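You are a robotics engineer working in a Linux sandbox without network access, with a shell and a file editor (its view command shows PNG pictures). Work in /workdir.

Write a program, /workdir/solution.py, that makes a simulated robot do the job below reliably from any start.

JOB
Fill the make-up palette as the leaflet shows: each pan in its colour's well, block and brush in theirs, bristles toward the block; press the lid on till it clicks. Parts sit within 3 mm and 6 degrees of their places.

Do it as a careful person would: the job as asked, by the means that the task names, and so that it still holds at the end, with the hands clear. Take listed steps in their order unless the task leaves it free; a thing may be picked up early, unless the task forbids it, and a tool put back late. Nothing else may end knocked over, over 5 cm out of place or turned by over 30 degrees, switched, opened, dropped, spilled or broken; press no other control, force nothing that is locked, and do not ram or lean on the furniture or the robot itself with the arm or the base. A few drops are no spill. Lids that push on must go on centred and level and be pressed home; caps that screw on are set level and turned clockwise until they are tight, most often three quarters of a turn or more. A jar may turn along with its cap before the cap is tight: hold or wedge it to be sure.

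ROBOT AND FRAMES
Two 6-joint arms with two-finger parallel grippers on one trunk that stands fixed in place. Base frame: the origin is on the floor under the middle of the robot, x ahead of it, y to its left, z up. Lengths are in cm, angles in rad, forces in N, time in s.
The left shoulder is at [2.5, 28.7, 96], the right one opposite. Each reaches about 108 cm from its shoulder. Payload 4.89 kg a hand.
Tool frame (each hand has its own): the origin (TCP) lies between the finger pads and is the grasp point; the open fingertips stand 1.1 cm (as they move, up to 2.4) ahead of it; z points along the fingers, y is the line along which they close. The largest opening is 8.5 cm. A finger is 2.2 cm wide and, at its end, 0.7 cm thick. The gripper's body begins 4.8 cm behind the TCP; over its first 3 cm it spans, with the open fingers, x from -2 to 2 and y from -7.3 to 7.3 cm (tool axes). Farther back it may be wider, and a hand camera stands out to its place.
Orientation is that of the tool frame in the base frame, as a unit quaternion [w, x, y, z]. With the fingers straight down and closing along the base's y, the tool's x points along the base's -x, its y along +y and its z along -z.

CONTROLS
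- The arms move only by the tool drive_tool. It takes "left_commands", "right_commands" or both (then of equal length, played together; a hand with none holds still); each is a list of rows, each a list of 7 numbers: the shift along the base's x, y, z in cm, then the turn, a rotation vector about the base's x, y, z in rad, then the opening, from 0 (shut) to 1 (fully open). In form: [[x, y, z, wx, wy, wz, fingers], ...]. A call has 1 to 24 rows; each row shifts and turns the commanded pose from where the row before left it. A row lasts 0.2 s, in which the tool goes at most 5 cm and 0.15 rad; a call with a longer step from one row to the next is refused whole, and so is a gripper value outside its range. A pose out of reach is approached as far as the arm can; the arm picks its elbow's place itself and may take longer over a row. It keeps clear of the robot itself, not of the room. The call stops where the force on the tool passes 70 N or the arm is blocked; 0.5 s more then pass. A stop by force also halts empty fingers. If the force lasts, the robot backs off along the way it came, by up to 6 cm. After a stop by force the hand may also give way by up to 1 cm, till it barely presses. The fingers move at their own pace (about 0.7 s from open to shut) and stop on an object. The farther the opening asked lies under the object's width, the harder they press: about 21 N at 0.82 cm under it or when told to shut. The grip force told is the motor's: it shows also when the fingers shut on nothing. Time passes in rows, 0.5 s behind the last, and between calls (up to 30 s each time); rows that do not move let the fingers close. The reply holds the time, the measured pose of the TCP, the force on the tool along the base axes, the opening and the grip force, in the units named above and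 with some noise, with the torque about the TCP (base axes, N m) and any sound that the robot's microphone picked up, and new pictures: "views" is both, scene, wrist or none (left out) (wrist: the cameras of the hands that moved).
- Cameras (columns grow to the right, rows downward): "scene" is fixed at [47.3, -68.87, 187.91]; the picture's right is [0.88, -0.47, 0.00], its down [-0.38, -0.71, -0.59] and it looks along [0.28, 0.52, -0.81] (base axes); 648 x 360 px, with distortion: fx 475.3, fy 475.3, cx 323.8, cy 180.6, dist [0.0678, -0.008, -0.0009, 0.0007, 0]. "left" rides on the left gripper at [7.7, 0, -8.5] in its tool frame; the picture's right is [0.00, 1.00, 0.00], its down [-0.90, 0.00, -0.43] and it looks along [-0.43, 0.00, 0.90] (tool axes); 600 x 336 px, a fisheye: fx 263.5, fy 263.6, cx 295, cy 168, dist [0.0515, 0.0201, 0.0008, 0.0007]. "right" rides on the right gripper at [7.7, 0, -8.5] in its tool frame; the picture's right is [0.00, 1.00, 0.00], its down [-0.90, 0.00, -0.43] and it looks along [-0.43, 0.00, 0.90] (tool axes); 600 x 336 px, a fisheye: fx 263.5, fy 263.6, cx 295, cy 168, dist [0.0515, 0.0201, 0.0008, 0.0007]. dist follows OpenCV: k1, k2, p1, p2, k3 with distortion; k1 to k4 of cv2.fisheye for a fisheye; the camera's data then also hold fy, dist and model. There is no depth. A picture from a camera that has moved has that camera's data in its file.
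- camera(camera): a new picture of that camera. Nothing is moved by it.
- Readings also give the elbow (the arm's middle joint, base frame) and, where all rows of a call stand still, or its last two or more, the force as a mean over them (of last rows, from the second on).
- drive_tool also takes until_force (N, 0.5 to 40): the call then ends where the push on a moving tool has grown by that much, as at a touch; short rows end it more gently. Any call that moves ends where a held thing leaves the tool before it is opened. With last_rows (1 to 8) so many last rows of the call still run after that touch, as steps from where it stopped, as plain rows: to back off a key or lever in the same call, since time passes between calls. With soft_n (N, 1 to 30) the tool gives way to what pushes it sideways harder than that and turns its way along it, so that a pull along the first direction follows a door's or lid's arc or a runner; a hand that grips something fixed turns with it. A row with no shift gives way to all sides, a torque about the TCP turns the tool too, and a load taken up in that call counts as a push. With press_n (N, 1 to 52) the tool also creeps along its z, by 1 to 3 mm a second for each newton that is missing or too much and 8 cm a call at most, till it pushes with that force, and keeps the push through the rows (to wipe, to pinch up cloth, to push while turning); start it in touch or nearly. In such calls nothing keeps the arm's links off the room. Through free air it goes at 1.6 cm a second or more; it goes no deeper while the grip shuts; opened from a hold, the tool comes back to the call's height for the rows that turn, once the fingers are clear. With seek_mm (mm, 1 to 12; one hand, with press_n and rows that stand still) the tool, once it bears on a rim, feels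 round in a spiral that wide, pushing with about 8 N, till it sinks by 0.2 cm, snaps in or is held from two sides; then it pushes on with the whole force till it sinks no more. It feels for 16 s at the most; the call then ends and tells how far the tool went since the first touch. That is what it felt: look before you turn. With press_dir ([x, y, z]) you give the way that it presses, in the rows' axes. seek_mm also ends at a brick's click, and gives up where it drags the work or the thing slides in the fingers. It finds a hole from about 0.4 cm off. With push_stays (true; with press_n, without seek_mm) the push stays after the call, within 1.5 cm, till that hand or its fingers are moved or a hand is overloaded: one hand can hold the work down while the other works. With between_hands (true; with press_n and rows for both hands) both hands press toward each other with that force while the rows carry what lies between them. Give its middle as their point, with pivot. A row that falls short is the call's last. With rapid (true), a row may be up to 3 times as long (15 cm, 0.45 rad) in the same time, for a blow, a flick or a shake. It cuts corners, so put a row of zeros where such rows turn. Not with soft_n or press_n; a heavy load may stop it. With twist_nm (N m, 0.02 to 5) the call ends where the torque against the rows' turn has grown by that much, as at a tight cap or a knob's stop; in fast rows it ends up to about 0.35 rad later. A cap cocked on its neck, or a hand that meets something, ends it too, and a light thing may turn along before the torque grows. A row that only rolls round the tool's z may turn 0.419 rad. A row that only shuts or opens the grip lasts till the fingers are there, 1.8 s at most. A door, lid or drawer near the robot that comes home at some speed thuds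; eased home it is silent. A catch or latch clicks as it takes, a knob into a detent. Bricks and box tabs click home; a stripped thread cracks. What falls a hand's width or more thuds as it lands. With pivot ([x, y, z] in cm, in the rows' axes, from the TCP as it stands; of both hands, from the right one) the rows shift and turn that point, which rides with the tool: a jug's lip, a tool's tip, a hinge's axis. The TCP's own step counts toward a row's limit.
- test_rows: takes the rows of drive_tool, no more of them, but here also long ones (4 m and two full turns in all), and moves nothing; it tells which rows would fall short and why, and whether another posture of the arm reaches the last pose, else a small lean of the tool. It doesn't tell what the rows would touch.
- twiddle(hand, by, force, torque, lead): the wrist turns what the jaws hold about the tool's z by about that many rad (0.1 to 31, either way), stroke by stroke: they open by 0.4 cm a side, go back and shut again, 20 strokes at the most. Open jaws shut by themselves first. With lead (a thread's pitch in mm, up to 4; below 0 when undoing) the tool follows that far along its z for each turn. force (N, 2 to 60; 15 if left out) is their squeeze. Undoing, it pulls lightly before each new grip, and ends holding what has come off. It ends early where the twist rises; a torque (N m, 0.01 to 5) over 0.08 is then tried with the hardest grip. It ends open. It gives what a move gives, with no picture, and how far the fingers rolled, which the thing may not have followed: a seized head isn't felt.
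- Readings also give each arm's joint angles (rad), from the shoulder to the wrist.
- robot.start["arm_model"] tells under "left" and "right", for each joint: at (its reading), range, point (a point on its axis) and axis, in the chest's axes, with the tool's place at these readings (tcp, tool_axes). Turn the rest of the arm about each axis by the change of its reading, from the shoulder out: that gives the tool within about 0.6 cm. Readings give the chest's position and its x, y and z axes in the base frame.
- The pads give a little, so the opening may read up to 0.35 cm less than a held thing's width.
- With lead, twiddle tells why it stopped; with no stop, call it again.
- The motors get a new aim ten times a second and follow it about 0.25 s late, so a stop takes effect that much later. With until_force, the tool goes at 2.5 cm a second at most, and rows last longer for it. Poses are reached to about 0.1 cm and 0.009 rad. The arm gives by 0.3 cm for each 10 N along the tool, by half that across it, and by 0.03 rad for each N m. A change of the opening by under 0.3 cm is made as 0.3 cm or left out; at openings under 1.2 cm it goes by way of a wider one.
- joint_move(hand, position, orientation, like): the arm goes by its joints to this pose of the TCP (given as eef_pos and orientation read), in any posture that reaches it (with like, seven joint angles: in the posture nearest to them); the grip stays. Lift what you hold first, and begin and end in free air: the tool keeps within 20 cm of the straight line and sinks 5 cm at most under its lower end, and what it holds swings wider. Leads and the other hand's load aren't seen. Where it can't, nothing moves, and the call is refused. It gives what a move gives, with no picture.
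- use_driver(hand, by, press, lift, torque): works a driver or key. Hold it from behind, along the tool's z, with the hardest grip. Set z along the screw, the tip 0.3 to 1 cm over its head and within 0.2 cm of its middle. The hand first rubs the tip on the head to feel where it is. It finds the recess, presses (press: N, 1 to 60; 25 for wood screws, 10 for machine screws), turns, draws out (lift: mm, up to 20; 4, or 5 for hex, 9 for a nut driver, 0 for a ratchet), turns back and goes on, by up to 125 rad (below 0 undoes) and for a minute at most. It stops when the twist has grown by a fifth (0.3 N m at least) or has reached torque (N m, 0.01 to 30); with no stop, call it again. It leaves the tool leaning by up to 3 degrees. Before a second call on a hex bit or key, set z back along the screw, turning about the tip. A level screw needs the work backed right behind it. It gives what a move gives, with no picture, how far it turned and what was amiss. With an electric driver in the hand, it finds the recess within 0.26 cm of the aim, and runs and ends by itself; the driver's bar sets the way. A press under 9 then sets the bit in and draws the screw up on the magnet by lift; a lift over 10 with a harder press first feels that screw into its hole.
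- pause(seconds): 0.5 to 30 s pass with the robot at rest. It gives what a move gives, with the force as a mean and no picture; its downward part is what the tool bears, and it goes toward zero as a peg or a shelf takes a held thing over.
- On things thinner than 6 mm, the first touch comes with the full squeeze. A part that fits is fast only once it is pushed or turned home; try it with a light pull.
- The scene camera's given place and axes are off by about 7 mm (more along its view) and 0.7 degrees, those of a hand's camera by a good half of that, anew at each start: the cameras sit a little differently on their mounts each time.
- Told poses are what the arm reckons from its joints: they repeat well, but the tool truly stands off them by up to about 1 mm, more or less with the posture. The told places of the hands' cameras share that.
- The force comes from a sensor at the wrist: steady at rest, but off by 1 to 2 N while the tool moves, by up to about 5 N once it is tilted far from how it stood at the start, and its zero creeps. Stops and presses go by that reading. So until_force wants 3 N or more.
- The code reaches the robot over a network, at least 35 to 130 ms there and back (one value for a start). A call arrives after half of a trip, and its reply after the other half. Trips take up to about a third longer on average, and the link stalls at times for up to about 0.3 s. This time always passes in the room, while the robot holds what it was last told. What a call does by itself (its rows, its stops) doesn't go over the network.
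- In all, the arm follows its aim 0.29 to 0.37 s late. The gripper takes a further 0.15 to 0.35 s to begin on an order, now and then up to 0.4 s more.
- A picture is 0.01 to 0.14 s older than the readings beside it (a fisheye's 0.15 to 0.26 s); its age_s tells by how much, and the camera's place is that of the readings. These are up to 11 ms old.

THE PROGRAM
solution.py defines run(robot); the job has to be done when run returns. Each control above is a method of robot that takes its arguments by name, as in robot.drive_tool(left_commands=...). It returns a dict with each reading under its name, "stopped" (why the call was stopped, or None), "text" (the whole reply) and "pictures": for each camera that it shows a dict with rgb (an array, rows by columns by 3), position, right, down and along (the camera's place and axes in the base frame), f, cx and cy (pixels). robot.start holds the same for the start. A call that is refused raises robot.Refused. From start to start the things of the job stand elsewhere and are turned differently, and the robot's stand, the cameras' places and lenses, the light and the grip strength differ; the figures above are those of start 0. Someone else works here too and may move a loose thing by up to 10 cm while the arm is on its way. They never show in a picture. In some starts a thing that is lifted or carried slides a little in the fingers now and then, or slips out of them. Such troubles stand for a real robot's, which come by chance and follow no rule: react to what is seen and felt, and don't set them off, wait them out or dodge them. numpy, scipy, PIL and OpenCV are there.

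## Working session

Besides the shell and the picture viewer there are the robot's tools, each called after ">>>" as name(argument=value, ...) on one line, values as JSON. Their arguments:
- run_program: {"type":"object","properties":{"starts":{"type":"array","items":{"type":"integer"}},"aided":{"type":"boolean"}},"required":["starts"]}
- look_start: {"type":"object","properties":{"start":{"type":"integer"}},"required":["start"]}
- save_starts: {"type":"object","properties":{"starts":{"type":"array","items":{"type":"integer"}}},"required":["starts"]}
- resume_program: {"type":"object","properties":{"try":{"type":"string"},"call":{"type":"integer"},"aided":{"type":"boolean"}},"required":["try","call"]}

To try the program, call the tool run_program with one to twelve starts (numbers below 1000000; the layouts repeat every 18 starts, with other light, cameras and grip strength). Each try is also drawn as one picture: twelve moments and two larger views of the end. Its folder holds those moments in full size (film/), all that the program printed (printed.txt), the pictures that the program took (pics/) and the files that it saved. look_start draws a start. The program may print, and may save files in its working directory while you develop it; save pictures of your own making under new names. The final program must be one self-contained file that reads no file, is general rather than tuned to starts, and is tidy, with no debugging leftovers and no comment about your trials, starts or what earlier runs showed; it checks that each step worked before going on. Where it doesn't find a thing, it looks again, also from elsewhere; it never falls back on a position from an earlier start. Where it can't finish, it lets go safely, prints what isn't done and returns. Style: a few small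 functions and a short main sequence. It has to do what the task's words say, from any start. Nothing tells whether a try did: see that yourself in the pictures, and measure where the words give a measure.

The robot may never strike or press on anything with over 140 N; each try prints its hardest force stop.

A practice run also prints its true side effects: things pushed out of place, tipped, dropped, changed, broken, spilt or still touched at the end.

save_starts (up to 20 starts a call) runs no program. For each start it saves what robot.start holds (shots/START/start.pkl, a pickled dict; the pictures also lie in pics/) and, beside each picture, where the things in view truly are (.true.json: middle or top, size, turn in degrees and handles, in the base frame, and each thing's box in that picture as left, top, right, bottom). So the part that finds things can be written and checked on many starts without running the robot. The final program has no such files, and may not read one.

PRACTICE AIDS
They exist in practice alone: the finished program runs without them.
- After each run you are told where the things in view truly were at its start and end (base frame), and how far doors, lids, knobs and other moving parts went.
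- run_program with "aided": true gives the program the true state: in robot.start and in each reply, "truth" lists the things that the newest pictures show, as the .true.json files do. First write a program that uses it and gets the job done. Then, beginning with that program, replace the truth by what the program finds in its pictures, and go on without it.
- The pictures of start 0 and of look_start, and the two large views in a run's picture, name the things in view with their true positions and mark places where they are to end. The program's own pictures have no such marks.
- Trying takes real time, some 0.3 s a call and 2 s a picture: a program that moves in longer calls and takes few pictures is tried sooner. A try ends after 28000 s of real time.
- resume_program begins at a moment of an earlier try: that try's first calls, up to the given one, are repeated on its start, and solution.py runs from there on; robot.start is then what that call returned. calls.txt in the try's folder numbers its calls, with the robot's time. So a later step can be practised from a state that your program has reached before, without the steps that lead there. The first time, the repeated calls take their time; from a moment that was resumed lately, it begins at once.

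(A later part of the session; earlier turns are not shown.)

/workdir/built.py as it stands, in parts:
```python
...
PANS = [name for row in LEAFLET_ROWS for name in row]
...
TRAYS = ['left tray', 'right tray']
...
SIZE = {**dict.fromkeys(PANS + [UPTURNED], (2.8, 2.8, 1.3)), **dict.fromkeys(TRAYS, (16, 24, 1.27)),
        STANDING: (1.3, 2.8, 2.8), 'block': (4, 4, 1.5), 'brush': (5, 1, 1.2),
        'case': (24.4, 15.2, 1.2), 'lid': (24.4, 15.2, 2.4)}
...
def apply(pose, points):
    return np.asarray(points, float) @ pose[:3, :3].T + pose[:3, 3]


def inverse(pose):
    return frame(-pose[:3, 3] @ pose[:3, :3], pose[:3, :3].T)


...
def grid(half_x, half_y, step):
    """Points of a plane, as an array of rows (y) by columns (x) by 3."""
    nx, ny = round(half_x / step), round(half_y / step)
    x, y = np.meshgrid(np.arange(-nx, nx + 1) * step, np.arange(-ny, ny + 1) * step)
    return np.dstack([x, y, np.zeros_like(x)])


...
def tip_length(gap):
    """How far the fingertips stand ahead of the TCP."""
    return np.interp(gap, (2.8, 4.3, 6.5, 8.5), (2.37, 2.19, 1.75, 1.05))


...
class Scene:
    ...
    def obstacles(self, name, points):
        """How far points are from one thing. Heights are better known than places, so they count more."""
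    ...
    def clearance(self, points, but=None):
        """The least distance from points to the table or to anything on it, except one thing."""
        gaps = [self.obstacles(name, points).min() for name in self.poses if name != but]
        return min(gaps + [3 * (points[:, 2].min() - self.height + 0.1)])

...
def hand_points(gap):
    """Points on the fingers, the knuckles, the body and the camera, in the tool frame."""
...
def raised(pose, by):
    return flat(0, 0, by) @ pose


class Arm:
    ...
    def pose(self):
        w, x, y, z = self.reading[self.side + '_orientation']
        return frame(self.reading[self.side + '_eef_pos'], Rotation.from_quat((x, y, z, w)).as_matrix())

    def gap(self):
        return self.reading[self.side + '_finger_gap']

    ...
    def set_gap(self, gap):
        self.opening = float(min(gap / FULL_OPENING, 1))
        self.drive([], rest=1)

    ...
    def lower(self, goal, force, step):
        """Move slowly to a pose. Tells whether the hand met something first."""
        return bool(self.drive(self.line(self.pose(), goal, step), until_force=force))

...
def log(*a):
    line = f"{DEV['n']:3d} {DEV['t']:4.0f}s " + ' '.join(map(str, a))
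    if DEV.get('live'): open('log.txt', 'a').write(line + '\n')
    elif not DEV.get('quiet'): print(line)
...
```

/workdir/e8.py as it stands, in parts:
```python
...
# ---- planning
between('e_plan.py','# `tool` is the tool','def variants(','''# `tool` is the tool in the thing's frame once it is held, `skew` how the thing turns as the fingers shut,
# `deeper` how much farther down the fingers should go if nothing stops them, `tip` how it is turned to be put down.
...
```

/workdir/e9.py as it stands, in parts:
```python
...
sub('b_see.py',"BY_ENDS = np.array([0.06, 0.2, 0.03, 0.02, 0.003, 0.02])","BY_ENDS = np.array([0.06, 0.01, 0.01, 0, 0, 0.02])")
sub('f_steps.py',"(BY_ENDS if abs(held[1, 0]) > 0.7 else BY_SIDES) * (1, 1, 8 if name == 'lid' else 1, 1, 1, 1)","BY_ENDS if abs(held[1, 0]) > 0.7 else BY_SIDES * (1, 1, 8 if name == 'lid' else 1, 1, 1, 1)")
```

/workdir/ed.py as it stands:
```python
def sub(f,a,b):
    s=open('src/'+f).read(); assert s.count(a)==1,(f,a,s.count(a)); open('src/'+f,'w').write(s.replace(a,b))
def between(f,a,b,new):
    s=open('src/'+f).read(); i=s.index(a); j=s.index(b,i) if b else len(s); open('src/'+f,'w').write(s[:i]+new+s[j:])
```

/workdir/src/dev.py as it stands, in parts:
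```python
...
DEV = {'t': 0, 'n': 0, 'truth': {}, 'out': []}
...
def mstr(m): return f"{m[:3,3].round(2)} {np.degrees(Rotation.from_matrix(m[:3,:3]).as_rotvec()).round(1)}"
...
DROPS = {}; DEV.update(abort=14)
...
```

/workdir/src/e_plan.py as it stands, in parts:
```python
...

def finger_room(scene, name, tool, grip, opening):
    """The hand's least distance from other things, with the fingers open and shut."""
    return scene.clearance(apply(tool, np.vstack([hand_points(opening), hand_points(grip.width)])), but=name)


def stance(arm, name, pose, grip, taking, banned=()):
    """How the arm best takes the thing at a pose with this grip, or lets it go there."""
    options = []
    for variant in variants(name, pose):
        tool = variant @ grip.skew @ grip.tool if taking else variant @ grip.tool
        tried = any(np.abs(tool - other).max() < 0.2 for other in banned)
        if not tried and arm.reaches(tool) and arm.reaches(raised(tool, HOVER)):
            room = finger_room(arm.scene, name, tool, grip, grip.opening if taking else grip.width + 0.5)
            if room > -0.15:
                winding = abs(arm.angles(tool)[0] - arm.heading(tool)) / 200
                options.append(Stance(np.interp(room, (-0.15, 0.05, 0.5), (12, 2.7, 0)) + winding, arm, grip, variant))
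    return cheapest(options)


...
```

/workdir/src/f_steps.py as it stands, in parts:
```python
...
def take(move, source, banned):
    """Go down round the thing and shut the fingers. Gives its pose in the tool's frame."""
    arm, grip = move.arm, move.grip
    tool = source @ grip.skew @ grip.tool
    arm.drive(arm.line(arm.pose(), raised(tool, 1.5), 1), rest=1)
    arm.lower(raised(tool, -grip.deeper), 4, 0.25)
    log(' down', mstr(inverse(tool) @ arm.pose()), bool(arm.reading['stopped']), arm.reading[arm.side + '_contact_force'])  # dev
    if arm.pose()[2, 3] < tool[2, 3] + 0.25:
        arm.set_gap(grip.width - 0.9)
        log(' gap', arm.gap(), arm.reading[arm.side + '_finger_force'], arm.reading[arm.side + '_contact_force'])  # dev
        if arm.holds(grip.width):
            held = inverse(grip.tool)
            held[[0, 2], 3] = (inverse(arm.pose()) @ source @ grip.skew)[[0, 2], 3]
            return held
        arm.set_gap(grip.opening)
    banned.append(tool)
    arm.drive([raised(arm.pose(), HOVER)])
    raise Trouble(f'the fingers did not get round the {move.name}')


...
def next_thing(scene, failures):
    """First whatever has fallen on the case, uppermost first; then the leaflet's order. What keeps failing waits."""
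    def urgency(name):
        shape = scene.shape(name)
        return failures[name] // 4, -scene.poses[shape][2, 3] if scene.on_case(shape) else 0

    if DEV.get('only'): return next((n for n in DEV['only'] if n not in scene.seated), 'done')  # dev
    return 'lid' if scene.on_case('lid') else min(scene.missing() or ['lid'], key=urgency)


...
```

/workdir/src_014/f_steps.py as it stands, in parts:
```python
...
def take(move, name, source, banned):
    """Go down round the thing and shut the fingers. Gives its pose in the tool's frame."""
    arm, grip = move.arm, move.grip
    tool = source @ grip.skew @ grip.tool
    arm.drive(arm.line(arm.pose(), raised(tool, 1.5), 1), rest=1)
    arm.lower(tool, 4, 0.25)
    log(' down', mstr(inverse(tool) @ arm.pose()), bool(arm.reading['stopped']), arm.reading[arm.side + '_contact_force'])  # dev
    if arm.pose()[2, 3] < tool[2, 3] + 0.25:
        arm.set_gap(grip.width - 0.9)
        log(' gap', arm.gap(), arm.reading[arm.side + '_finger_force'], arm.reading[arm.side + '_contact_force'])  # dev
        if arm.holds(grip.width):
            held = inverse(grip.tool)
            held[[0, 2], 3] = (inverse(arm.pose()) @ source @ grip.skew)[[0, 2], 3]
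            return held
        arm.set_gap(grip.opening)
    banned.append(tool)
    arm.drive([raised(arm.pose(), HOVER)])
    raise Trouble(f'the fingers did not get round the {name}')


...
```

View /workdir/runs/027_start111/film.png

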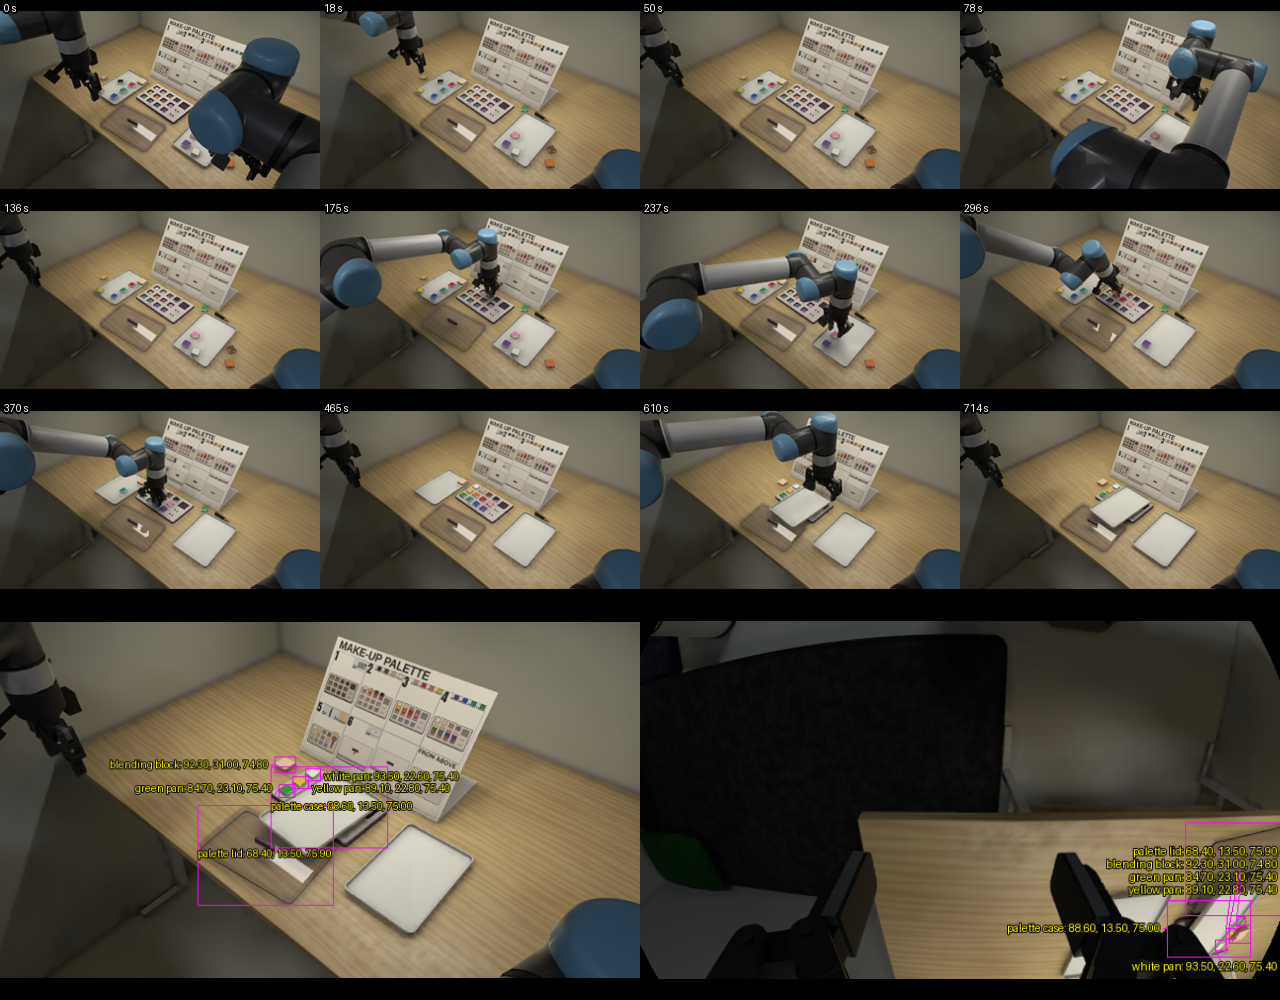

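```bash
cd /workdir; cp -r src src_027; ls runs/027_start111; ls runs/027_start111/pics | grep png | tail -100 | tr '\n' ' '; sed -n '165,205p' runs/027_start111/calls.txt | cut -c1-200; cat runs/027_start111/pics/$(ls runs/027_start111/pics | grep json | tail -1)
```

```text
calls.txt
film
film.png
pics
printed.txt
solution.py
128_left.png 132_left.png 137_left.png 138_left.png 143_left.png 147_left.png 148_left.png 153_left.png 160_left.png 161_left.png 165_left.png 172_left.png 173_left.png 177_left.png 184_left.png 186_right.png 191_right.png 194_right.png 196_left.png 201_left.png 207_left.png 210_right.png 214_right.png 217_right.png 220_left.png 224_left.png 228_left.png 229_left.png 234_left.png 238_left.png 239_left.png 240_left.png 242_left.png 243_left.png 244_left.png 245_left.png 246_left.png 247_left.png 248_left.png 249_left.png 250_left.png 251_left.png 252_left.png 253_left.png 254_left.png 256_left.png 257_left.png 258_left.png 259_left.png 260_left.png 261_left.png 262_left.png 263_left.png 264_left.png 265_left.png 266_left.png 267_left.png 268_left.png 270_left.png 271_left.png 272_left.png 273_left.png 274_left.png 275_left.png 276_left.png 277_left.png 278_left.png 279_left.png 280_left.png 281_left.png 282_left.png 283_left.png 285_left.png 286_left.png 287_left.png 288_left.png 289_left.png 290_left.png 291_left.png 292_left.png 293_left.png 294_left.png 295_left.png 296_left.png 297_left.png 298_left.png 300_left.png 301_left.png 302_left.png 303_left.png 304_left.png 305_left.png 306_left.png 307_left.png 308_left.png 309_left.png 310_left.png 311_left.png 312_left.png 313_left.png 165 447.3 s drive_tool
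166 448.6 s drive_tool
167 451.2 s drive_tool
168 456.1 s drive_tool
169 458.0 s drive_tool
170 459.3 s drive_tool
171 461.2 s drive_tool
172 465.2 s drive_tool
173 469.5 s drive_tool
174 471.6 s drive_tool
175 473.5 s drive_tool
176 474.9 s drive_tool
177 478.6 s drive_tool
178 483.1 s drive_tool
179 485.1 s drive_tool
180 487.0 s drive_tool
181 490.1 s drive_tool
182 494.0 s drive_tool
183 495.9 s drive_tool
184 497.8 s drive_tool
185 499.1 s drive_tool
186 502.2 s drive_tool
187 503.4 s drive_tool
188 507.1 s drive_tool
189 508.4 s drive_tool
190 510.4 s drive_tool
191 519.1 s drive_tool
192 520.8 s drive_tool
193 522.9 s drive_tool
194 528.6 s drive_tool
195 531.5 s drive_tool
196 534.9 s drive_tool
197 538.7 s drive_tool
198 540.9 s drive_tool
199 542.8 s drive_tool
200 545.3 s drive_tool
201 547.2 s drive_tool
202 549.4 s drive_tool
203 551.8 s drive_tool
204 554.5 s drive_tool
205 556.5 s drive_tool
{"position": [80.88, 14.1, 101.14], "right": [0.0068, 1.0, -0.0027], "down": [0.9028, -0.005, 0.4301], "along": [0.43, -0.0054, -0.9028], "f": 263.5, "cx": 295.0, "cy": 168.0, "fy": 263.6, "dist": [0.0515, 0.0201, 0.0008, 0.0007], "model": "fisheye", "age_s": 0.187}
```

```bash
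cd /workdir; python3 - <<'E'
from PIL import Image, ImageDraw
import numpy as np
d='runs/027_start111/pics/'
ims=[]
for n in ['220_left','224_left','228_left','229_left','234_left','238_left','239_left','240_left','242_left']:
    im=Image.open(d+n+'.png').convert('RGB'); ImageDraw.Draw(im).text((5,5),n,fill=(255,255,0)); ims.append(np.array(im))
Image.fromarray(np.vstack([np.hstack(ims[i:i+3]) for i in (0,3,6)])).save('tmp/x.png')
E
ls runs/027_start111/film
```

```text
00_0s.png
01_18s.png
02_50s.png
03_78s.png
04_136s.png
05_175s.png
06_237s.png
07_296s.png
08_370s.png
09_465s.png
10_610s.png
11_714s.png
```

View /workdir/tmp/x.png

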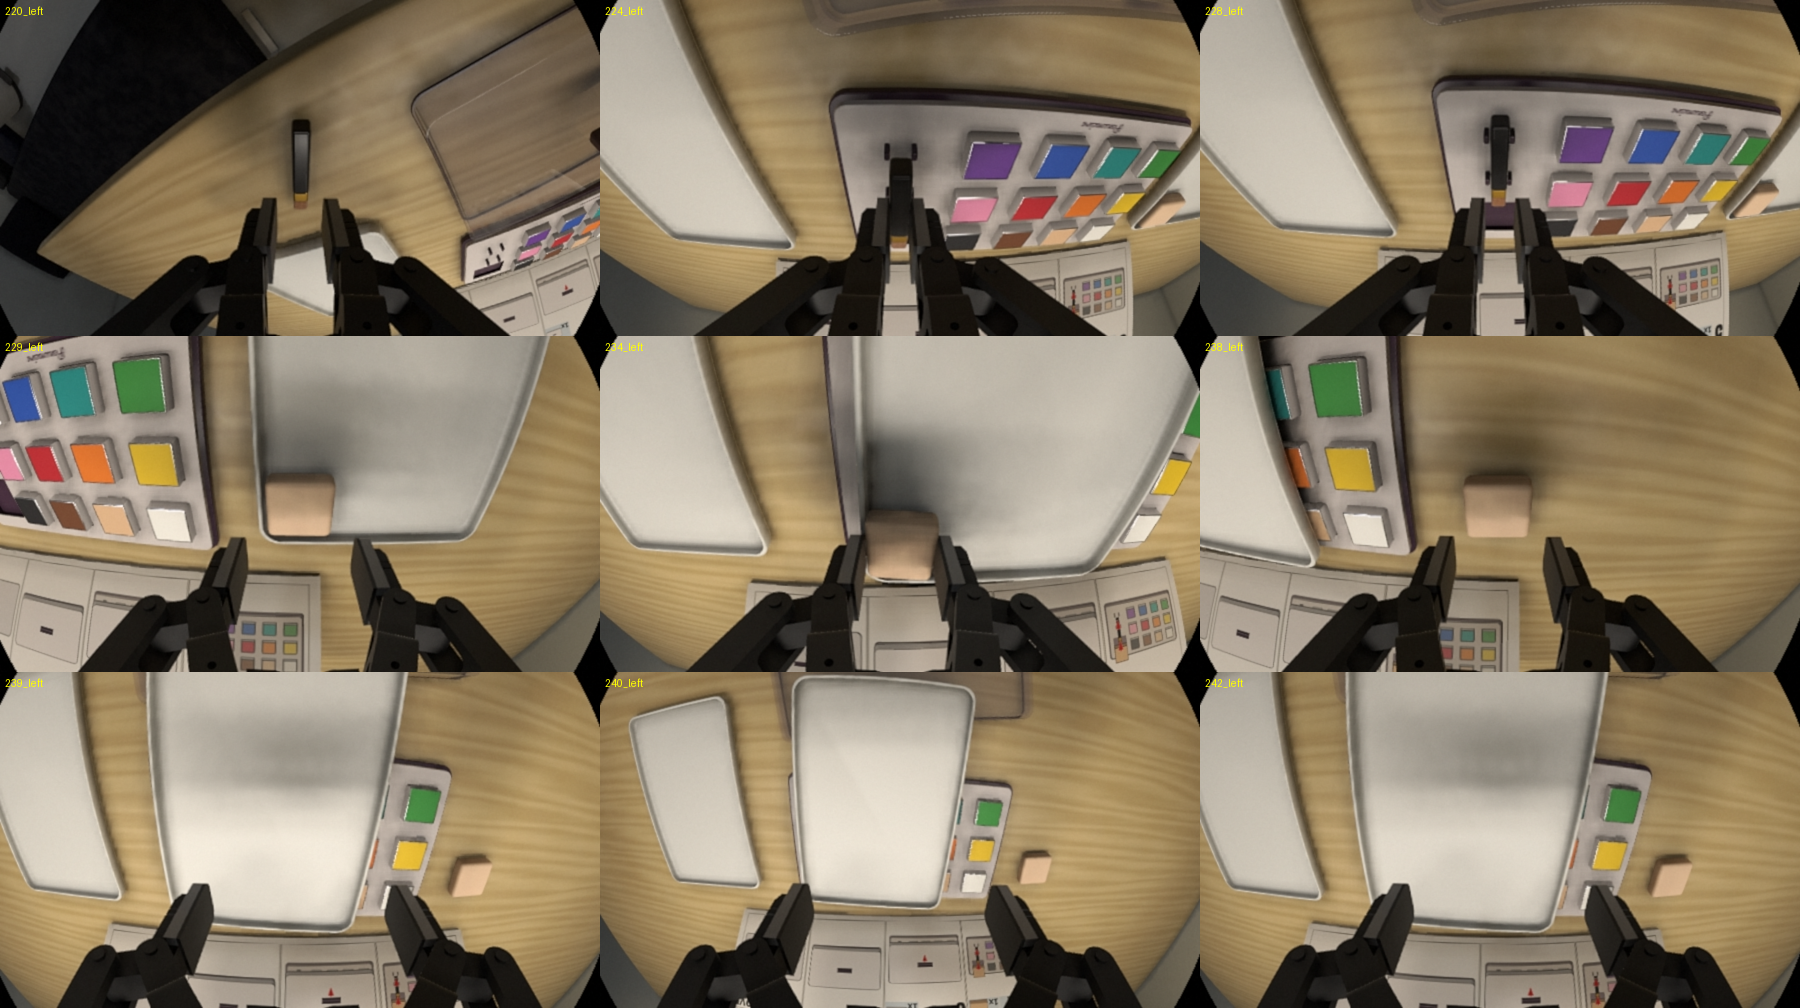

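```bash
cd /workdir; cp solution.py final_027.py; sed -i "s/^DROPS = .*/DROPS = {}; DEV.update(abort=2)/" src/dev.py; python3 mk.py; cat lg.py; grep -h " gap " runs/024*/log.txt | grep -v held | awk '{print $4}' | sort -n | uniq -c | awk '{printf "%s:%s ", $2, $1}'
```

```text
1670 lines
import sys,re,glob
def brief(f,pat=None):
    out=[];cur='';prev=''
    for l in open(f):
        m=re.match(r'\s*(\d+)\s+(\d+)s (.*)',l.rstrip())
        if not m: cur+=' '+l.strip()[:150]; continue
        n,t,x=m.groups(); x=x.strip(); w=x.split()[0]
        nums=re.findall(r'-?\d+\.?\d*',x)
        if w=='MOVE': out.append(cur); cur=f'{n} {t}s '+x[5:]
        elif w=='in': cur+=f' i{nums[2]}'
        elif w=='press': cur+=f' press{nums[2]}'
        elif w=='down' and abs(float(nums[2]))>.1: cur+=f' down{nums[2]}'
        elif w=='gap' and nums[0] not in('2.81','1.0'): cur+=f' g{nums[0]}'
        elif w=='held' and (float(nums[0])<.7 or abs(float(nums[1]))>.25): cur+=f' h{nums[0]}/{nums[1]}'
        elif w=='follow' and (float(nums[0])<.78 or max(abs(float(nums[1])),abs(float(nums[2])))>.25): cur+=f' {x.split()[1]}:{nums[0]}/{nums[1]},{nums[2]}'
        elif w=='sits':
            many=x.count(',')>=2
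            if '1' in x[x.index('['):x.index(']')] and (float(nums[1])>.22 or float(nums[2])>4 or float(nums[0])<.6) or not many and '[0]' in x: cur+=f' sits{"*"*many} {x.split()[1]} '+' '.join(nums[:3])+'[0]'*('[0]' in x)
        elif w in('TROUBLE','short','HEARD','Traceback','NOTE'): cur+=' !'+x.replace('TROUBLE ','').replace('the ','')[:(70 if w!='HEARD' else 14)].split(' right_')[0]
        elif w=='keep' and 'leaflet' in x: cur+=' [survey]'
        elif w=='part' and x.endswith('-') and prev!='aim?': cur+=' -'+x.split()[1]
    out.append(cur); out.append(f'end {n} {t}s')
    return [o for o in out if not pat or re.search(pat,o)]
if __name__=='__main__':
    for f in sorted(glob.glob(f'runs/{sys.argv[1]}/log.txt')):
        print('==',f); print('\n'.join(brief(f,sys.argv[2] if len(sys.argv)>2 else None)))
0.99:4 1.0:15 1.01:6 2.79:10 2.8:67 2.81:78 2.84:4 3.44:1 3.46:1 3.48:3 3.49:2 3.52:3 3.56:2 7.19:1 7.21:1 
```

>>> run_program(starts=[111], aided=true)

```text
start 111: the program ran to its end; ended at 689 s after 227 calls; force stops 0; side effects: none; picture: runs/028_start111/film.png
truly, at the start (base frame, cm): palette case middle [88.6, 13.0, 75.0], turned -93.0 degrees; white pan middle [74.7, -14.0, 75.0], turned -77.0 degrees; beige pan middle [81.7, 49.1, 74.6], turned -172.0 degrees; brown pan middle [84.8, -23.4, 74.6], turned 154.0 degrees; black pan middle [84.8, 39.4, 75.0], turned -136.0 degrees; yellow pan middle [73.6, 41.5, 75.0], turned 19.0 degrees; orange pan middle [78.9, -25.8, 74.6], turned 45.0 degrees; red pan middle [86.9, 33.2, 75.0], turned -81.0 degrees; pink pan middle [81.1, -9.2, 75.0], turned -100.0 degrees; green pan middle [96.8, -3.7, 74.6], turned -150.0 degrees; teal pan middle [81.1, 33.2, 75.0], turned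 -89.0 degrees; blue pan middle [75.3, 33.2, 75.0], turned -78.0 degrees; purple pan middle [75.3, -9.2, 75.0], turned -91.0 degrees; blending block middle [92.3, 31.1, 75.1], turned 90.0 degrees; lip brush middle [97.5, -12.1, 74.6], turned 175.0 degrees; palette lid middle [68.4, 13.5, 75.9], turned -83.0 degrees
truly, at the end (base frame, cm): palette case middle [88.1, 10.4, 75.0], turned -93.0 degrees; white pan middle [93.0, 19.5, 75.4], turned -94.0 degrees; beige pan middle [92.8, 15.1, 75.4], turned 177.0 degrees; brown pan middle [92.5, 10.7, 75.4], turned 86.0 degrees; black pan middle [92.3, 6.3, 75.4], turned 177.0 degrees; yellow pan middle [88.6, 19.8, 75.4], turned -3.0 degrees; orange pan middle [88.4, 15.4, 75.4], turned 87.0 degrees; red pan middle [88.2, 11.0, 75.4], turned -94.0 degrees; pink pan middle [87.9, 6.6, 75.4], turned -93.0 degrees; green pan middle [84.3, 20.1, 75.4], turned -94.0 degrees; teal pan middle [84.0, 15.7, 75.4], turned -93.0 degrees; blue pan middle [83.7, 11.2, 75.4], turned -93.0 degrees; purple pan middle [83.5, 6.9, 75.4], turned -93.0 degrees; blending block middle [91.4, 1.6, 75.5], turned 87.0 degrees; lip brush middle [85.4, 2.0, 75.8], turned -93.0 degrees; palette lid middle [68.4, 13.5, 75.9], turned -83.0 degrees
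Once more: the left camera could not be tuned.
Once more: not in place: white, green.
Once more: no way to take the green.
Not in place: white, green, lid
```

```bash
cd /workdir; python3 lg.py '028*'; grep -n "" runs/028_start111/log.txt | sed -n '1,30p' | cut -c1-170; tail -95 runs/028_start111/log.txt | cut -c1-170
```

```text
== runs/028_start111/log.txt
 !left camera could not be tuned [survey]
42 112s black  L10/45>-2c0.5 g2.79 i0.06
52 166s brown  R35/65>-2c2.3 g2.79 i0.01
62 192s beige  L0/8>-2c0.4 g2.79 i0.05
72 216s white  L0/13>-2c0.8 -purple g2.79 i0.06
81 237s pink  L0/-11>-2c0.1 g2.79 i0.04
90 256s red  L0/11>-2c0.4 -block g2.79 i0.06
99 277s orange  L25/-44>-2c1.1 g2.79 i0.49 i0.05
110 304s yellow  L30/19>-2c4.3 g2.79 i0.42 i0.04
121 333s purple  L0/-1>-3c0.2 g2.79 i0.04
130 353s blue  L-0/12>-3c0.4 -teal g2.79 i0.39 i0.12
141 378s teal  L0/2>-3c0.3 g2.79 i0.45 i0.08
152 403s green  R30/10>27c5.4[tw-20 ro0] relay g2.79 i0.02
161 430s green  L0/-63>-3c0.5 g2.79 i0.07
171 454s brush  R15/-5>57c5.6w relay g7.2 i0.06
180 480s brush  L20/-33>-3c1.0 g1.01 i0.04
190 504s block  L10/0>-3c4.1 down0.33 g3.69 h0.61/-0.23 i0.88 h0.56/0.08 i0.51 i0.11 sits* white 0.65 0.22 11.5 sits* yellow 0.75 0.14 5.0 sits* green 0.70 0.27 9.3 !not in place: white, green [survey] sits* white 0.69 0.26 14.3 sits* green 0.71 0.25 9.5 -white -green !no way to take green !NOTE abort
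end 226 656s
1:  3    5s case 0.72 0.99 [88.59 13.25 73.73] yaw -93.4 lean 0 E[-0.01  0.25 -0.27] -0
2:  6   14s height 74.04860474139527 73.72571815591168 left [0. 0. 0.] [0.3, 0.0, 0.4]
3: 12   29s mount left [0. 0. 0.] [0. 0. 0.] [88.59 13.25 74.05] yaw -93.4 lean 0 E[0.69 3.15 0.05] -1 0
4: 13   31s mount left [0. 0. 0.] [0. 0. 0.] [88.59 13.25 74.05] yaw -93.4 lean 0 E[0.69 3.15 0.05] -1 0
5: 14   35s mount left [0. 0. 0.] [0. 0. 0.] [88.59 13.25 74.05] yaw -93.4 lean 0 E[0.69 3.15 0.05] -1 0
6: 15   37s mount left [0. 0. 0.] [0. 0. 0.] [88.59 13.25 74.05] yaw -93.4 lean 0 E[0.69 3.15 0.05] -1 0
7: 15   37s TROUBLE the left camera could not be tuned
8: 17   40s case 0.72 0.99 [87.87 10.36 73.74] yaw -92.9 lean 1 E[-0.03  0.26 -0.26] -1
9: 20   50s height 74.06721457392713 73.73735099541825 left [0. 0. 0.] [-0.2, -0.2, 0.3]
10: 26   64s mount left [-0.3  -0.09 -0.27] [-0.4  0.1 -0.5] [87.83 10.1  74.07] yaw -92.4 lean 0 E[-0.07  0.    0.07] -0 5
11: 32   80s mount right [-0.25 -0.23  0.55] [-0.5 -0.5 -0.5] [87.85 10.28 74.07] yaw -92.2 lean 0 E[-0.05  0.18  0.07] -0 4
12: 34   88s  follow case 0.97 [0.18 0.01 0.  ] [ 0.   0.  -0.2] E[-0.05  0.    0.07] -0
13: 35   91s  follow case 0.99 [ 0.   -0.05  0.  ] [0. 0. 0.] E[-0.1   0.    0.07] -0
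14: 36   95s  follow case 0.99 [-0.    0.01  0.  ] [ 0.  0. -0.] E[-0.04  0.    0.07] -0
15: 42  112s keep leaflet 0.55 [100.1   12.1   74.07] yaw 0.0 lean 0 
16: 42  112s keep left tray 0.70 [83.52 36.48 74.07] yaw -90.1 lean 0 
17: 42  112s keep right tray 0.75 [ 83.57 -12.47  74.07] yaw -90.3 lean 0 
18: 42  112s keep lid 0.98 [68.38 13.51 74.07] yaw -83.4 lean 0 E[-0.02  0.01  0.07] -0
19: 42  112s  sits black 0.76 0.72 8.8 [0, 0, 0] [ 0.01 -0.   -0.72] [-8.4  2.5  2.8] E[  7.29 -33.28   0.42] 44
20: 42  112s  sits brown 0.62 0.55 11.7 [0, 0, 0] [ 0.05 -0.54 -0.07] [-11.7   0.4   0.6] E[ 7.47 33.92  0.82] 24
21: 42  112s  sits beige 0.50 0.80 19.2 [0, 0, 0] [ 0.05 -0.52 -0.61] [-18.3  -5.7  -4.9] E[ 10.76 -34.19   0.82] -10
22: 42  112s  sits white 0.64 0.52 13.6 [0, 0, 0] [-0.01 -0.34 -0.39] [-13.6   0.1  -0.3] E[17.94 33.31  0.42] -15
23: 42  112s  sits pink 0.63 0.43 13.2 [0, 0, 0] [ 0.06 -0.21 -0.37] [-12.8  -3.1  -0.7] E[ 6.59 15.51  0.42] 8
24: 42  112s  sits red 0.58 0.41 17.2 [0, 0, 0] [ 0.02 -0.39 -0.13] [-17.2   1.1   1.2] E[  0.98 -22.5    0.42] -11
25: 42  112s  sits orange 0.73 0.69 18.6 [0, 0, 0] [ 0.12 -0.09 -0.67] [-17.2  -7.2  -4.2] E[ 9.16 40.9   0.82] 43
26: 42  112s  sits yellow 0.55 0.39 15.9 [0, 0, 0] [ 0.13 -0.31 -0.2 ] [-14.9  -5.7  -3.8] E[ 14.65 -22.01   0.42] -21
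27: 42  112s  sits purple 0.67 0.38 12.8 [0, 0, 0] [ 0.24 -0.18 -0.23] [  1.3 -12.7  -1.5] E[ 7.99 15.69  0.42] -1
28: 42  112s  sits blue 0.68 0.37 10.1 [0, 0, 0] [-0.28 -0.19 -0.16] [3.1 9.6 2.3] E[  8.18 -22.31   0.42] -14
29: 42  112s  sits teal 0.85 0.84 14.8 [0, 0, 0] [ 0.22  0.   -0.81] [  4.9 -13.9  -1.9] E[  2.56 -17.92   0.42] -3
30: 42  112s  sits green 0.68 0.40 10.4 [0, 0, 0] [ 0.3  -0.26 -0.05] [  1.1 -10.3  -1.9] E[-12.95  23.38   0.82] -32
148  393s  in [-0.03  0.02  0.45] [ 0.4  0.2 -0.1] True [-0.2, 0.1, 0.6]
150  400s  in [0.03 0.06 0.08] [-0.1 -0.1  0. ] True [0.0, 0.6, 0.5]
152  403s  follow case 1.00 [-0.11  0.01  0.  ] [ 0.   0.  -0.2] E[-0.04 -0.03  0.07] 0
152  403s  sits teal 1.00 0.01 0.6 [1] [ 0.01 -0.    0.  ] [0.  0.  0.6] E[-0.09 -0.02  0.02] -1
152  403s MOVE green  R30/10>27c5.4[tw-20 ro0] relay
154  413s  part green 0.81 [96.67 -3.56 74.07] yaw 29.5 lean 0 E[-0.13  0.14  0.12] -1
154  413s  aim [-0.    0.18  0.  ] [ 0.   0.  -0.5] room 0.31
156  417s  down [-0.04  0.02 -0.04] [-0.  -0.3  0.1] False [0.1, -1.4, -0.3]
157  418s  gap 2.79 32.7 [-0.2, -1.5, 0.5]
158  422s  held 1.00 [-0.08  0.07 -0.01] [-0. -0. -0.] E[-0.22  0.06  0.12] -1 gap 2.79
159  426s  in [ 0.03 -0.02  0.02] [ 0.2 -0.1 -0. ] True [0.0, -0.7, 0.8]
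161  430s MOVE green  L0/-63>-3c0.5
163  438s  part green 0.58 [63.98 -6.96 74.07] yaw 28.1 lean 0 E[-0.12 -0.06  0.12] 0
163  438s  aim [0.12 0.08 0.  ] [0. 0. 1.] room 2.04
165  441s  down [-0.02  0.02 -0.04] [0.2 0.4 0.2] False [-0.2, 0.1, 0.5]
166  443s  gap 2.79 33.2 [-0.4, 0.3, 0.4]
167  446s  follow case 1.00 [0.02 0.05 0.  ] [ 0.  0. -0.] E[ 0.   -0.06  0.07] 0
167  446s  held 1.00 [-0.04 -0.05 -0.  ] [ 0.  -0.1 -0. ] E[-0.08 -0.02  0.1 ] 0 gap 2.79
169  450s  in [-0.01  0.02  0.07] [ 0.1 -0.1  0.1] True [-0.1, 0.1, 0.8]
171  454s  follow case 0.95 [-0.01 -0.05  0.  ] [ 0.  0. -0.] E[-0.05 -0.04  0.07] 0
171  454s  sits green 1.00 0.03 0.7 [1] [-0.02  0.02  0.  ] [0.  0.  0.7] E[-0.07 -0.03  0.02] 0
171  454s MOVE brush  R15/-5>57c5.6w relay
173  462s  part brush 0.89 [ 97.57 -10.82  74.07] yaw -94.4 lean 0 E[-0.02  0.18  0.07] 1
173  462s  aim [-0.05 -0.07  0.  ] [0.  0.  0.1] room 0.51
175  467s  down [ 0.07 -0.04 -0.03] [-0.4  0.1 -0. ] False [-0.1, 0.1, -0.4]
176  469s  gap 7.2 40.4 [0.2, -0.3, 2.6]
177  473s  held 0.96 [-0.08  0.02  0.03] [-0.  -0.  -0.4] E[-0.11  0.03  0.11] -0 tilt1 gap 7.2
178  477s  in [-0.02 -0.06  0.06] [ 0.  -0.2 -0.3] True [-0.5, 0.1, 1.2]
180  480s MOVE brush  L20/-33>-3c1.0
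182  487s  part brush 0.57 [63.93 -7.04 74.07] yaw -32.6 lean 0 E[-0.05 -0.04  0.07] 0
182  487s  aim [ 0.15 -0.08  0.  ] [0.  0.  0.3] room 0.90
184  491s  down [-0.01 -0.06  0.05] [-0.1  0.1 -0.2] False [-0.7, 1.4, 0.5]
185  493s  gap 1.01 40.9 [-0.9, 1.1, 0.3]
186  496s  follow case 1.00 [-0.05  0.05  0.  ] [0.  0.  0.1] E[0.   0.   0.07] 0
186  496s  held 1.00 [-0.07 -0.06 -0.  ] [0.  0.2 0. ] E[-0.13 -0.02  0.09] -0 gap 1.01
188  501s  in [-0.02 -0.03  0.04] [0.  0.1 0.1] True [0.2, 0.9, 0.3]
190  504s  follow case 0.97 [-0.01  0.01  0.  ] [0. 0. 0.] E[0.01 0.01 0.07] 0
190  504s  sits brush 0.98 0.05 0.0 [1] [ 0.04 -0.02  0.  ] [ 0.  0. -0.] E[-0.03  0.03  0.07] 0
190  504s MOVE block  L10/0>-3c4.1
191  512s  part block 0.68 [92.26 30.97 74.47] yaw 0.3 lean 0 E[-0.04 -0.13  0.12] 0
191  512s  aim [ 0.04 -0.07  0.  ] [0.  0.  0.3] room 0.24
193  516s  down [-0.07 -0.05  0.33] [-0.1  0.2 -0. ] False [-0.2, 0.4, 0.6]
194  522s  gap 3.69 20.2 [0.7, -0.4, 3.1]
195  525s  follow case 0.93 [ 0.01 -0.04  0.  ] [0. 0. 0.] E[-0.03  0.    0.07] 0
195  525s  held 0.61 [-0.23 -0.05 -0.01] [ 0.  -0.4 -0. ] E[-0.27 -0.06  0.23] 1 tilt9 gap 3.51
197  528s  in [ 0.04 -0.    0.88] [-0.1 -0.   0.1] True [-0.6, 0.7, -0.2]
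197  528s  held 0.56 [ 0.08  0.02 -0.  ] [ 0.  -0.6 -0. ] E[-0.16 -0.1   0.85] 1 tilt9 gap 3.51
199  531s  in [0.01 0.04 0.51] [-0.1  0.3  0.3] True [1.2, 0.4, 0.6]
201  538s  in [-0.07  0.01  0.11] [ 0.3 -0.2 -0.2] True [-0.3, 0.1, 0.7]
203  541s  follow case 0.88 [ 0.01 -0.14  0.  ] [ 0.   0.  -0.6] E[-0.07  0.    0.07] -0
203  541s  sits block 0.98 0.02 0.3 [1] [-0.02 -0.    0.  ] [0.  0.  0.3] E[-0.09 -0.01  0.02] -0
204  544s  follow case 0.87 [0.03 0.   0.  ] [ 0.   0.  -0.1] E[-0.07 -0.03  0.07] -1
205  547s  follow case 0.86 [ 0.01 -0.03  0.  ] [ 0.  0. -0.] E[-0.1  -0.04  0.07] -1
206  552s  follow case 0.88 [-0.01  0.02  0.  ] [0. 0. 0.] E[-0.05 -0.01  0.07] -0
206  552s  sits black 0.98 0.02 1.7 [1, 1, 1] [ 0.01 -0.01  0.02] [-1.7 -0.2  0.3] E[-0.11  0.01  0.02] -1
206  552s  sits brown 0.99 0.02 1.5 [1, 1, 1] [-0.01 -0.01  0.02] [-1.4 -0.6 -0.3] E[-0.04  0.    0.02] 0
206  552s  sits beige 0.91 0.13 3.1 [1, 1, 1] [-0.01 -0.   -0.13] [-3.   0.6 -0.3] E[-0.07 -0.01  0.02] -1
206  552s  sits white 0.65 0.22 11.5 [0, 1, 1] [-0.21  0.01  0.07] [ 2.  11.3  2.1] E[ 0.   -0.02  0.02] 0
206  552s  sits pink 0.98 0.13 1.9 [1, 1, 1] [-0.02  0.   -0.13] [-1.   1.7  1.1] E[-0.1  -0.02  0.02] -1
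206  552s  sits red 1.00 0.04 0.2 [1, 1, 1] [-0.01  0.03  0.02] [ 0.2 -0.1  0.1] E[-0.13 -0.03  0.02] 0
206  552s  sits orange 1.00 0.03 0.9 [1, 1, 1] [0.02 0.01 0.02] [ 0.7 -0.5  0.4] E[-0.06 -0.04  0.02] -1
206  552s  sits yellow 0.75 0.14 5.0 [0, 0, 1] [-0.05 -0.13  0.02] [-4.4 -2.2  1.3] E[ 0.01 -0.05  0.02] -1
206  552s  sits purple 1.00 0.04 1.2 [1, 1, 1] [-0.02  0.03  0.02] [0.6 1.1 0.2] E[-0.09 -0.05  0.02] -1
206  552s  sits blue 1.00 0.03 0.6 [1, 1, 1] [ 0.02 -0.02  0.  ] [0.5 0.2 0.2] E[-0.02  0.04  0.02] -1
206  552s  sits teal 1.00 0.04 1.1 [1, 1, 1] [0.   0.03 0.01] [ 1.  -0.2  0.8] E[-0.05 -0.07  0.02] -1
206  552s  sits green 0.70 0.27 9.3 [1, 0, 0] [ 0.26  0.05 -0.02] [ 0.6 -9.3 -2.7] E[-0.08 -0.08  0.02] 0
206  552s  sits brush 0.87 0.14 0.5 [1, 1, 1] [0.14 0.03 0.02] [0.  0.5 0.1] E[-0.21 -0.07  0.07] -1
206  552s  sits block 0.90 0.06 1.4 [0, 1, 1] [ 0.02  0.02 -0.05] [-0.8 -1.2 -0.5] E[-0.1  -0.05  0.02] -1
206  552s TROUBLE not in place: white, green
207  556s  follow case 0.86 [-0.01  0.01  0.  ] [ 0.  0. -0.] E[-0.05 -0.02  0.07] -1
208  559s  follow case 0.86 [ 0.04 -0.02  0.  ] [ 0.  0. -0.] E[-0.08 -0.06  0.07] -1
209  563s  follow case 0.89 [-0.01 -0.01  0.  ] [0. 0. 0.] E[-0.06 -0.01  0.07] -0
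215  579s keep leaflet 0.55 [100.05  12.13  74.07] yaw 0.0 lean 0 
215  579s keep left tray 0.47 [84.34 29.36 74.07] yaw 87.4 lean 0 
215  579s keep right tray 0.79 [ 83.48 -12.43  74.07] yaw -89.9 lean 0 
215  579s keep lid 0.96 [68.36 13.49 74.07] yaw -83.4 lean 0 E[-0.04 -0.01  0.07] -0
215  579s  sits black 0.97 0.03 0.7 [1, 1, 1] [0.02 0.   0.02] [-0.7 -0.1 -0.3] E[-0.1   0.01  0.02] -1
215  579s  sits brown 0.98 0.03 1.7 [1, 1, 1] [-0.   -0.01  0.03] [-1.5 -0.8 -0.5] E[-0.03  0.01  0.02] 0
215  579s  sits beige 0.92 0.15 2.7 [1, 1, 1] [-0.02  0.02 -0.15] [-2.4  1.2  1.1] E[-0.05 -0.    0.02] -1
215  579s  sits white 0.69 0.26 14.3 [0, 1, 1] [-0.24  0.06  0.1 ] [ 4.  13.7  1.7] E[ 0.02 -0.01  0.02] 0
215  579s  sits pink 0.98 0.13 1.6 [1, 1, 1] [-0.01  0.   -0.13] [-0.9  1.3  0.8] E[-0.09 -0.01  0.02] -1
215  579s  sits red 1.00 0.04 0.5 [1, 1, 1] [-0.    0.03  0.01] [ 0.3 -0.4 -0. ] E[-0.12 -0.02  0.02] 0
215  579s  sits orange 1.00 0.03 1.4 [1, 1, 1] [ 0.02  0.01 -0.  ] [ 0.5 -1.3  0. ] E[-0.05 -0.03  0.02] -1
215  579s  sits yellow 0.73 0.09 3.5 [0, 0, 1] [-0.06 -0.07 -0.  ] [-3.  -1.9  0.3] E[ 0.03 -0.04  0.02] -1
215  579s  sits purple 1.00 0.03 0.7 [1, 1, 1] [0.   0.01 0.03] [0.3 0.7 0.7] E[-0.08 -0.04  0.02] -1
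215  579s  sits blue 1.00 0.03 0.4 [1, 1, 1] [ 0.02 -0.02  0.  ] [0.4 0.1 0.2] E[-0.01  0.05  0.02] -1
215  579s  sits teal 1.00 0.03 0.9 [1, 1, 1] [-0.    0.03 -0.02] [ 0.8 -0.4  0.7] E[-0.04 -0.06  0.02] -1
215  579s  sits green 0.71 0.25 9.5 [1, 0, 0] [ 0.17  0.1  -0.15] [ 1.2 -9.5 -0.9] E[-0.07 -0.07  0.02] 0
215  579s  sits brush 0.86 0.14 0.5 [1, 1, 1] [0.13 0.03 0.04] [0.  0.5 0.1] E[-0.2  -0.06  0.07] -1
215  579s  sits block 0.92 0.03 1.7 [0, 1, 1] [ 0.02  0.01 -0.02] [-0.5 -1.6 -0.5] E[-0.09 -0.04  0.02] -1
215  579s  part white 0.24 -
215  579s  part green 0.00 -
226  656s  fallen green standing pan 0.73 [91.99 12.12 75.27] yaw 1.4 lean 25 E[ 8.29 -7.98  1.13] 5
226  656s TROUBLE no way to take the green
226  656s NOTE abort
```

```bash
cd /workdir; python3 - <<'E'
import glob,re
for f in sorted(glob.glob('runs/0[12]*/log.txt')):
    L=open(f).read().splitlines(); mv=''
    for i,l in enumerate(L):
        if 'MOVE' in l: mv=l[10:]
        if ' down [' in l:
            z=float(re.findall(r'-?\d+\.?\d*',l.split('down')[1])[2])
            if (abs(z)>0.15 or 'True' in l) and f[5:8]>='019': print(f[5:-8],mv,'|',l[11:],'|',L[i+1][11:50])
E
```

```text
019_start51 MOVE yellow L15/155>3c1.3 | down [-0.13  0.04 -0.49] [-0.   0.2 -0.2] True [0.0, 0.2, 1.7] | ROUBLE the fingers did not get round th
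019_start76 MOVE brown L0/-11>3c5.7 | down [-0.02  0.03  0.29] [0.2 0.3 0.1] False [0.8, 0.5, 1.8] | gap 2.8 21.2 [0.4, 0.2, 1.1]
020_start80 MOVE red L5/-13>0c5.2 | down [-0.   -0.    0.24] [ 0.3 -0.2 -0.3] False [0.2, 0.2, -0.3] | gap 2.79 35.7 [0.5, 0.3, -0.1]
022_start62 MOVE red  L5/-13>0c5.2 | down [-0.01 -0.    0.28] [-0.5  0.1  0.4] False [-0.5, 0.9, 1.2] | gap 2.85 28.3 [-0.7, 0.2, 1.2]
022_start63 MOVE block  L13/-10>-63c7.8 relay | down [ 0.09 -0.08  0.24] [ 0.1 -0.1  0.1] False [2.0, -0.5, -0.1] | gap 3.63 24.9 [2.0, -0.8, 0.2]
023_start93 MOVE block  L10/2>-3c4.1 | down [ 0.05 -0.02  0.23] [-0.2 -0.1 -0.1] False [0.2, -0.3, 0.9] | gap 3.8 11.6 [0.3, -0.7, 3.5]
028_start111 MOVE block  L10/0>-3c4.1 | down [-0.07 -0.05  0.33] [-0.1  0.2 -0. ] False [-0.2, 0.4, 0.6] | gap 3.69 20.2 [0.7, -0.4, 3.1]
```

```bash
cd /workdir; cat > e10.py <<'E'
from ed import *
between('e_plan.py','def finger_room','def stance','''def finger_room(scene, name, tool, grip, opening):
    """The hand's least distance from other things, all the way from open to shut."""
    swept = [(x, side * y, tip_length(grip.width)) for x in (-1.1, 0, 1.1) for side in (-1, 1)
             for y in np.arange(grip.width / 2, opening / 2 + 0.4, 0.08)]
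    points = np.vstack([hand_points(opening), swept, hand_points(grip.width)])
    return scene.clearance(apply(tool, points), but=name)


''')
sub('f_steps.py','''    arm.lower(raised(tool, -grip.deeper), 4, 0.25)
    log(' down', mstr(inverse(tool) @ arm.pose()), bool(arm.reading['stopped']), arm.reading[arm.side + '_contact_force'])  # dev
    if arm.pose()[2, 3] < tool[2, 3] + 0.25:
''','''    arm.lower(tool, 4, 0.25)
    log(' down', mstr(inverse(tool) @ arm.pose()), bool(arm.reading['stopped']), arm.reading[arm.side + '_contact_force'])  # dev
    if arm.pose()[2, 3] < tool[2, 3] + 0.25:
        if grip.deeper:  # close in above the tray's wall, so that it can't be pinched along with the thing
            arm.set_gap(grip.width + 0.1)
            log(' narrow', arm.gap(), arm.reading[arm.side + '_finger_force'], arm.reading[arm.side + '_contact_force'])  # dev
            arm.lower(raised(tool, -grip.deeper), 3, 0.08)
            log(' deeper', mstr(inverse(tool) @ arm.pose()), bool(arm.reading['stopped']), arm.reading[arm.side + '_contact_force'])  # dev
''')
sub('f_steps.py','''    if DEV.get('only'): return next((n for n in DEV['only'] if n not in scene.seated), 'done')  # dev
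''','''    if DEV.get('only'): return next((n for n in only(scene) if n not in scene.seated), 'done')  # dev
''')
s=open('src/dev.py').read()
import re
s=re.sub(r'^DROPS = .*$','''DROPS = {}; DEV.update(abort=3, only='high')
def only(scene):
    if DEV['only'] != 'high': return DEV['only']
    if not scene.sightings: return ['block']
    if 'list' not in DEV:
        near = [(min(scene.obstacles(t, apply(scene.poses[n], grid(*np.array(SIZE[n][:2]) / 2, 0.1).reshape(-1, 3) + (0, 0, 0.6))).min() for t in TRAYS), n) for n in PANS + ['block'] if n in scene.poses]
        DEV['list'] = [n for d, n in sorted(near)[:3]]; log('NOTE near', [(n, round(d, 2)) for d, n in sorted(near)[:3]])
    return DEV['list']''',s,flags=re.M)
open('src/dev.py','w').write(s)
E
python3 e10.py; python3 mk.py; cat t70.py | head -30; ls t14.py; head -40 t14.py
```

```text
1685 lines
from tl import *
import types
f=open('runs/024_start108/calls.pkl','rb'); st=pickle.load(f)[2]
for k in st['pictures'].values(): k['rgb']=np.zeros((2,2,3))
DEV['ends']=0
for x,y,yaw,lx in ((94.5,7.3,-91,105.2),(95.3,7.6,-92,105.2),(97,7,-90,105.2),(97,7,90,105.2),(97,0,-80,106),(97,15,-100,106),(96,25,-90,105)):
    sc=Scene(); sc.height=74.05; sc.poses['case']=flat(x,y,74.05,yaw); sc.poses['leaflet']=flat(lx,y,74.05)
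    arms=[Arm(types.SimpleNamespace(start=st),s,sc) for s in ('left','right')]; arms[0].partner,arms[1].partner=arms[1],arms[0]
    txt=''
    for n in PARTS+['lid']:
        e=min(((e.cost+g.cost,e) for g in grips(n,'seat') for a in arms if (e:=stance(a,n,sc.seat(n),g,False))),key=lambda t:t[0],default=None)
        txt+=f' {n[:3]}:'+(f'{e[0]:.1f}/{e[1].arm.angles(e[1].pose@e[1].grip.tool)[1]:.0f}' if e else 'NONE')
        sc.seated.add(n); sc.poses[n]=sc.seat(n)
    print(x,y,yaw,txt)
t14.py
from t9 import *
for s in map(int,sys.argv[1:] or range(18)):
    V=data(s); T=truth(V); c=C[s]; sc=Scene(); sc.poses['case']=c['case']; DEV['truth']=T
    S=[mkc(V[k],c) for k in ('sL0','sL1','sR0','sR1')]
    DEV['quiet']=len(sys.argv)!=2; t=time.time()
    sc.find_fixtures(S); sc.find_lid(S); sc.find_parts(S,(20,29),PARTS)
    print(s,f'{time.time()-t:.0f}s',{k:round(float(v),2) for k,v in DEV['score'].items() if v<.5},[(n,terr(n,sc.poses[n]) if n in sc.poses else None) for n in PARTS+['lid'] if n not in sc.poses or distance(sc.poses[n],tpose(T,n))>.75 or abs(sc.poses[n][2,3]-tpose(T,n)[2,3])>.2 or lean_of(sc.poses[n])>1],flush=True)
```

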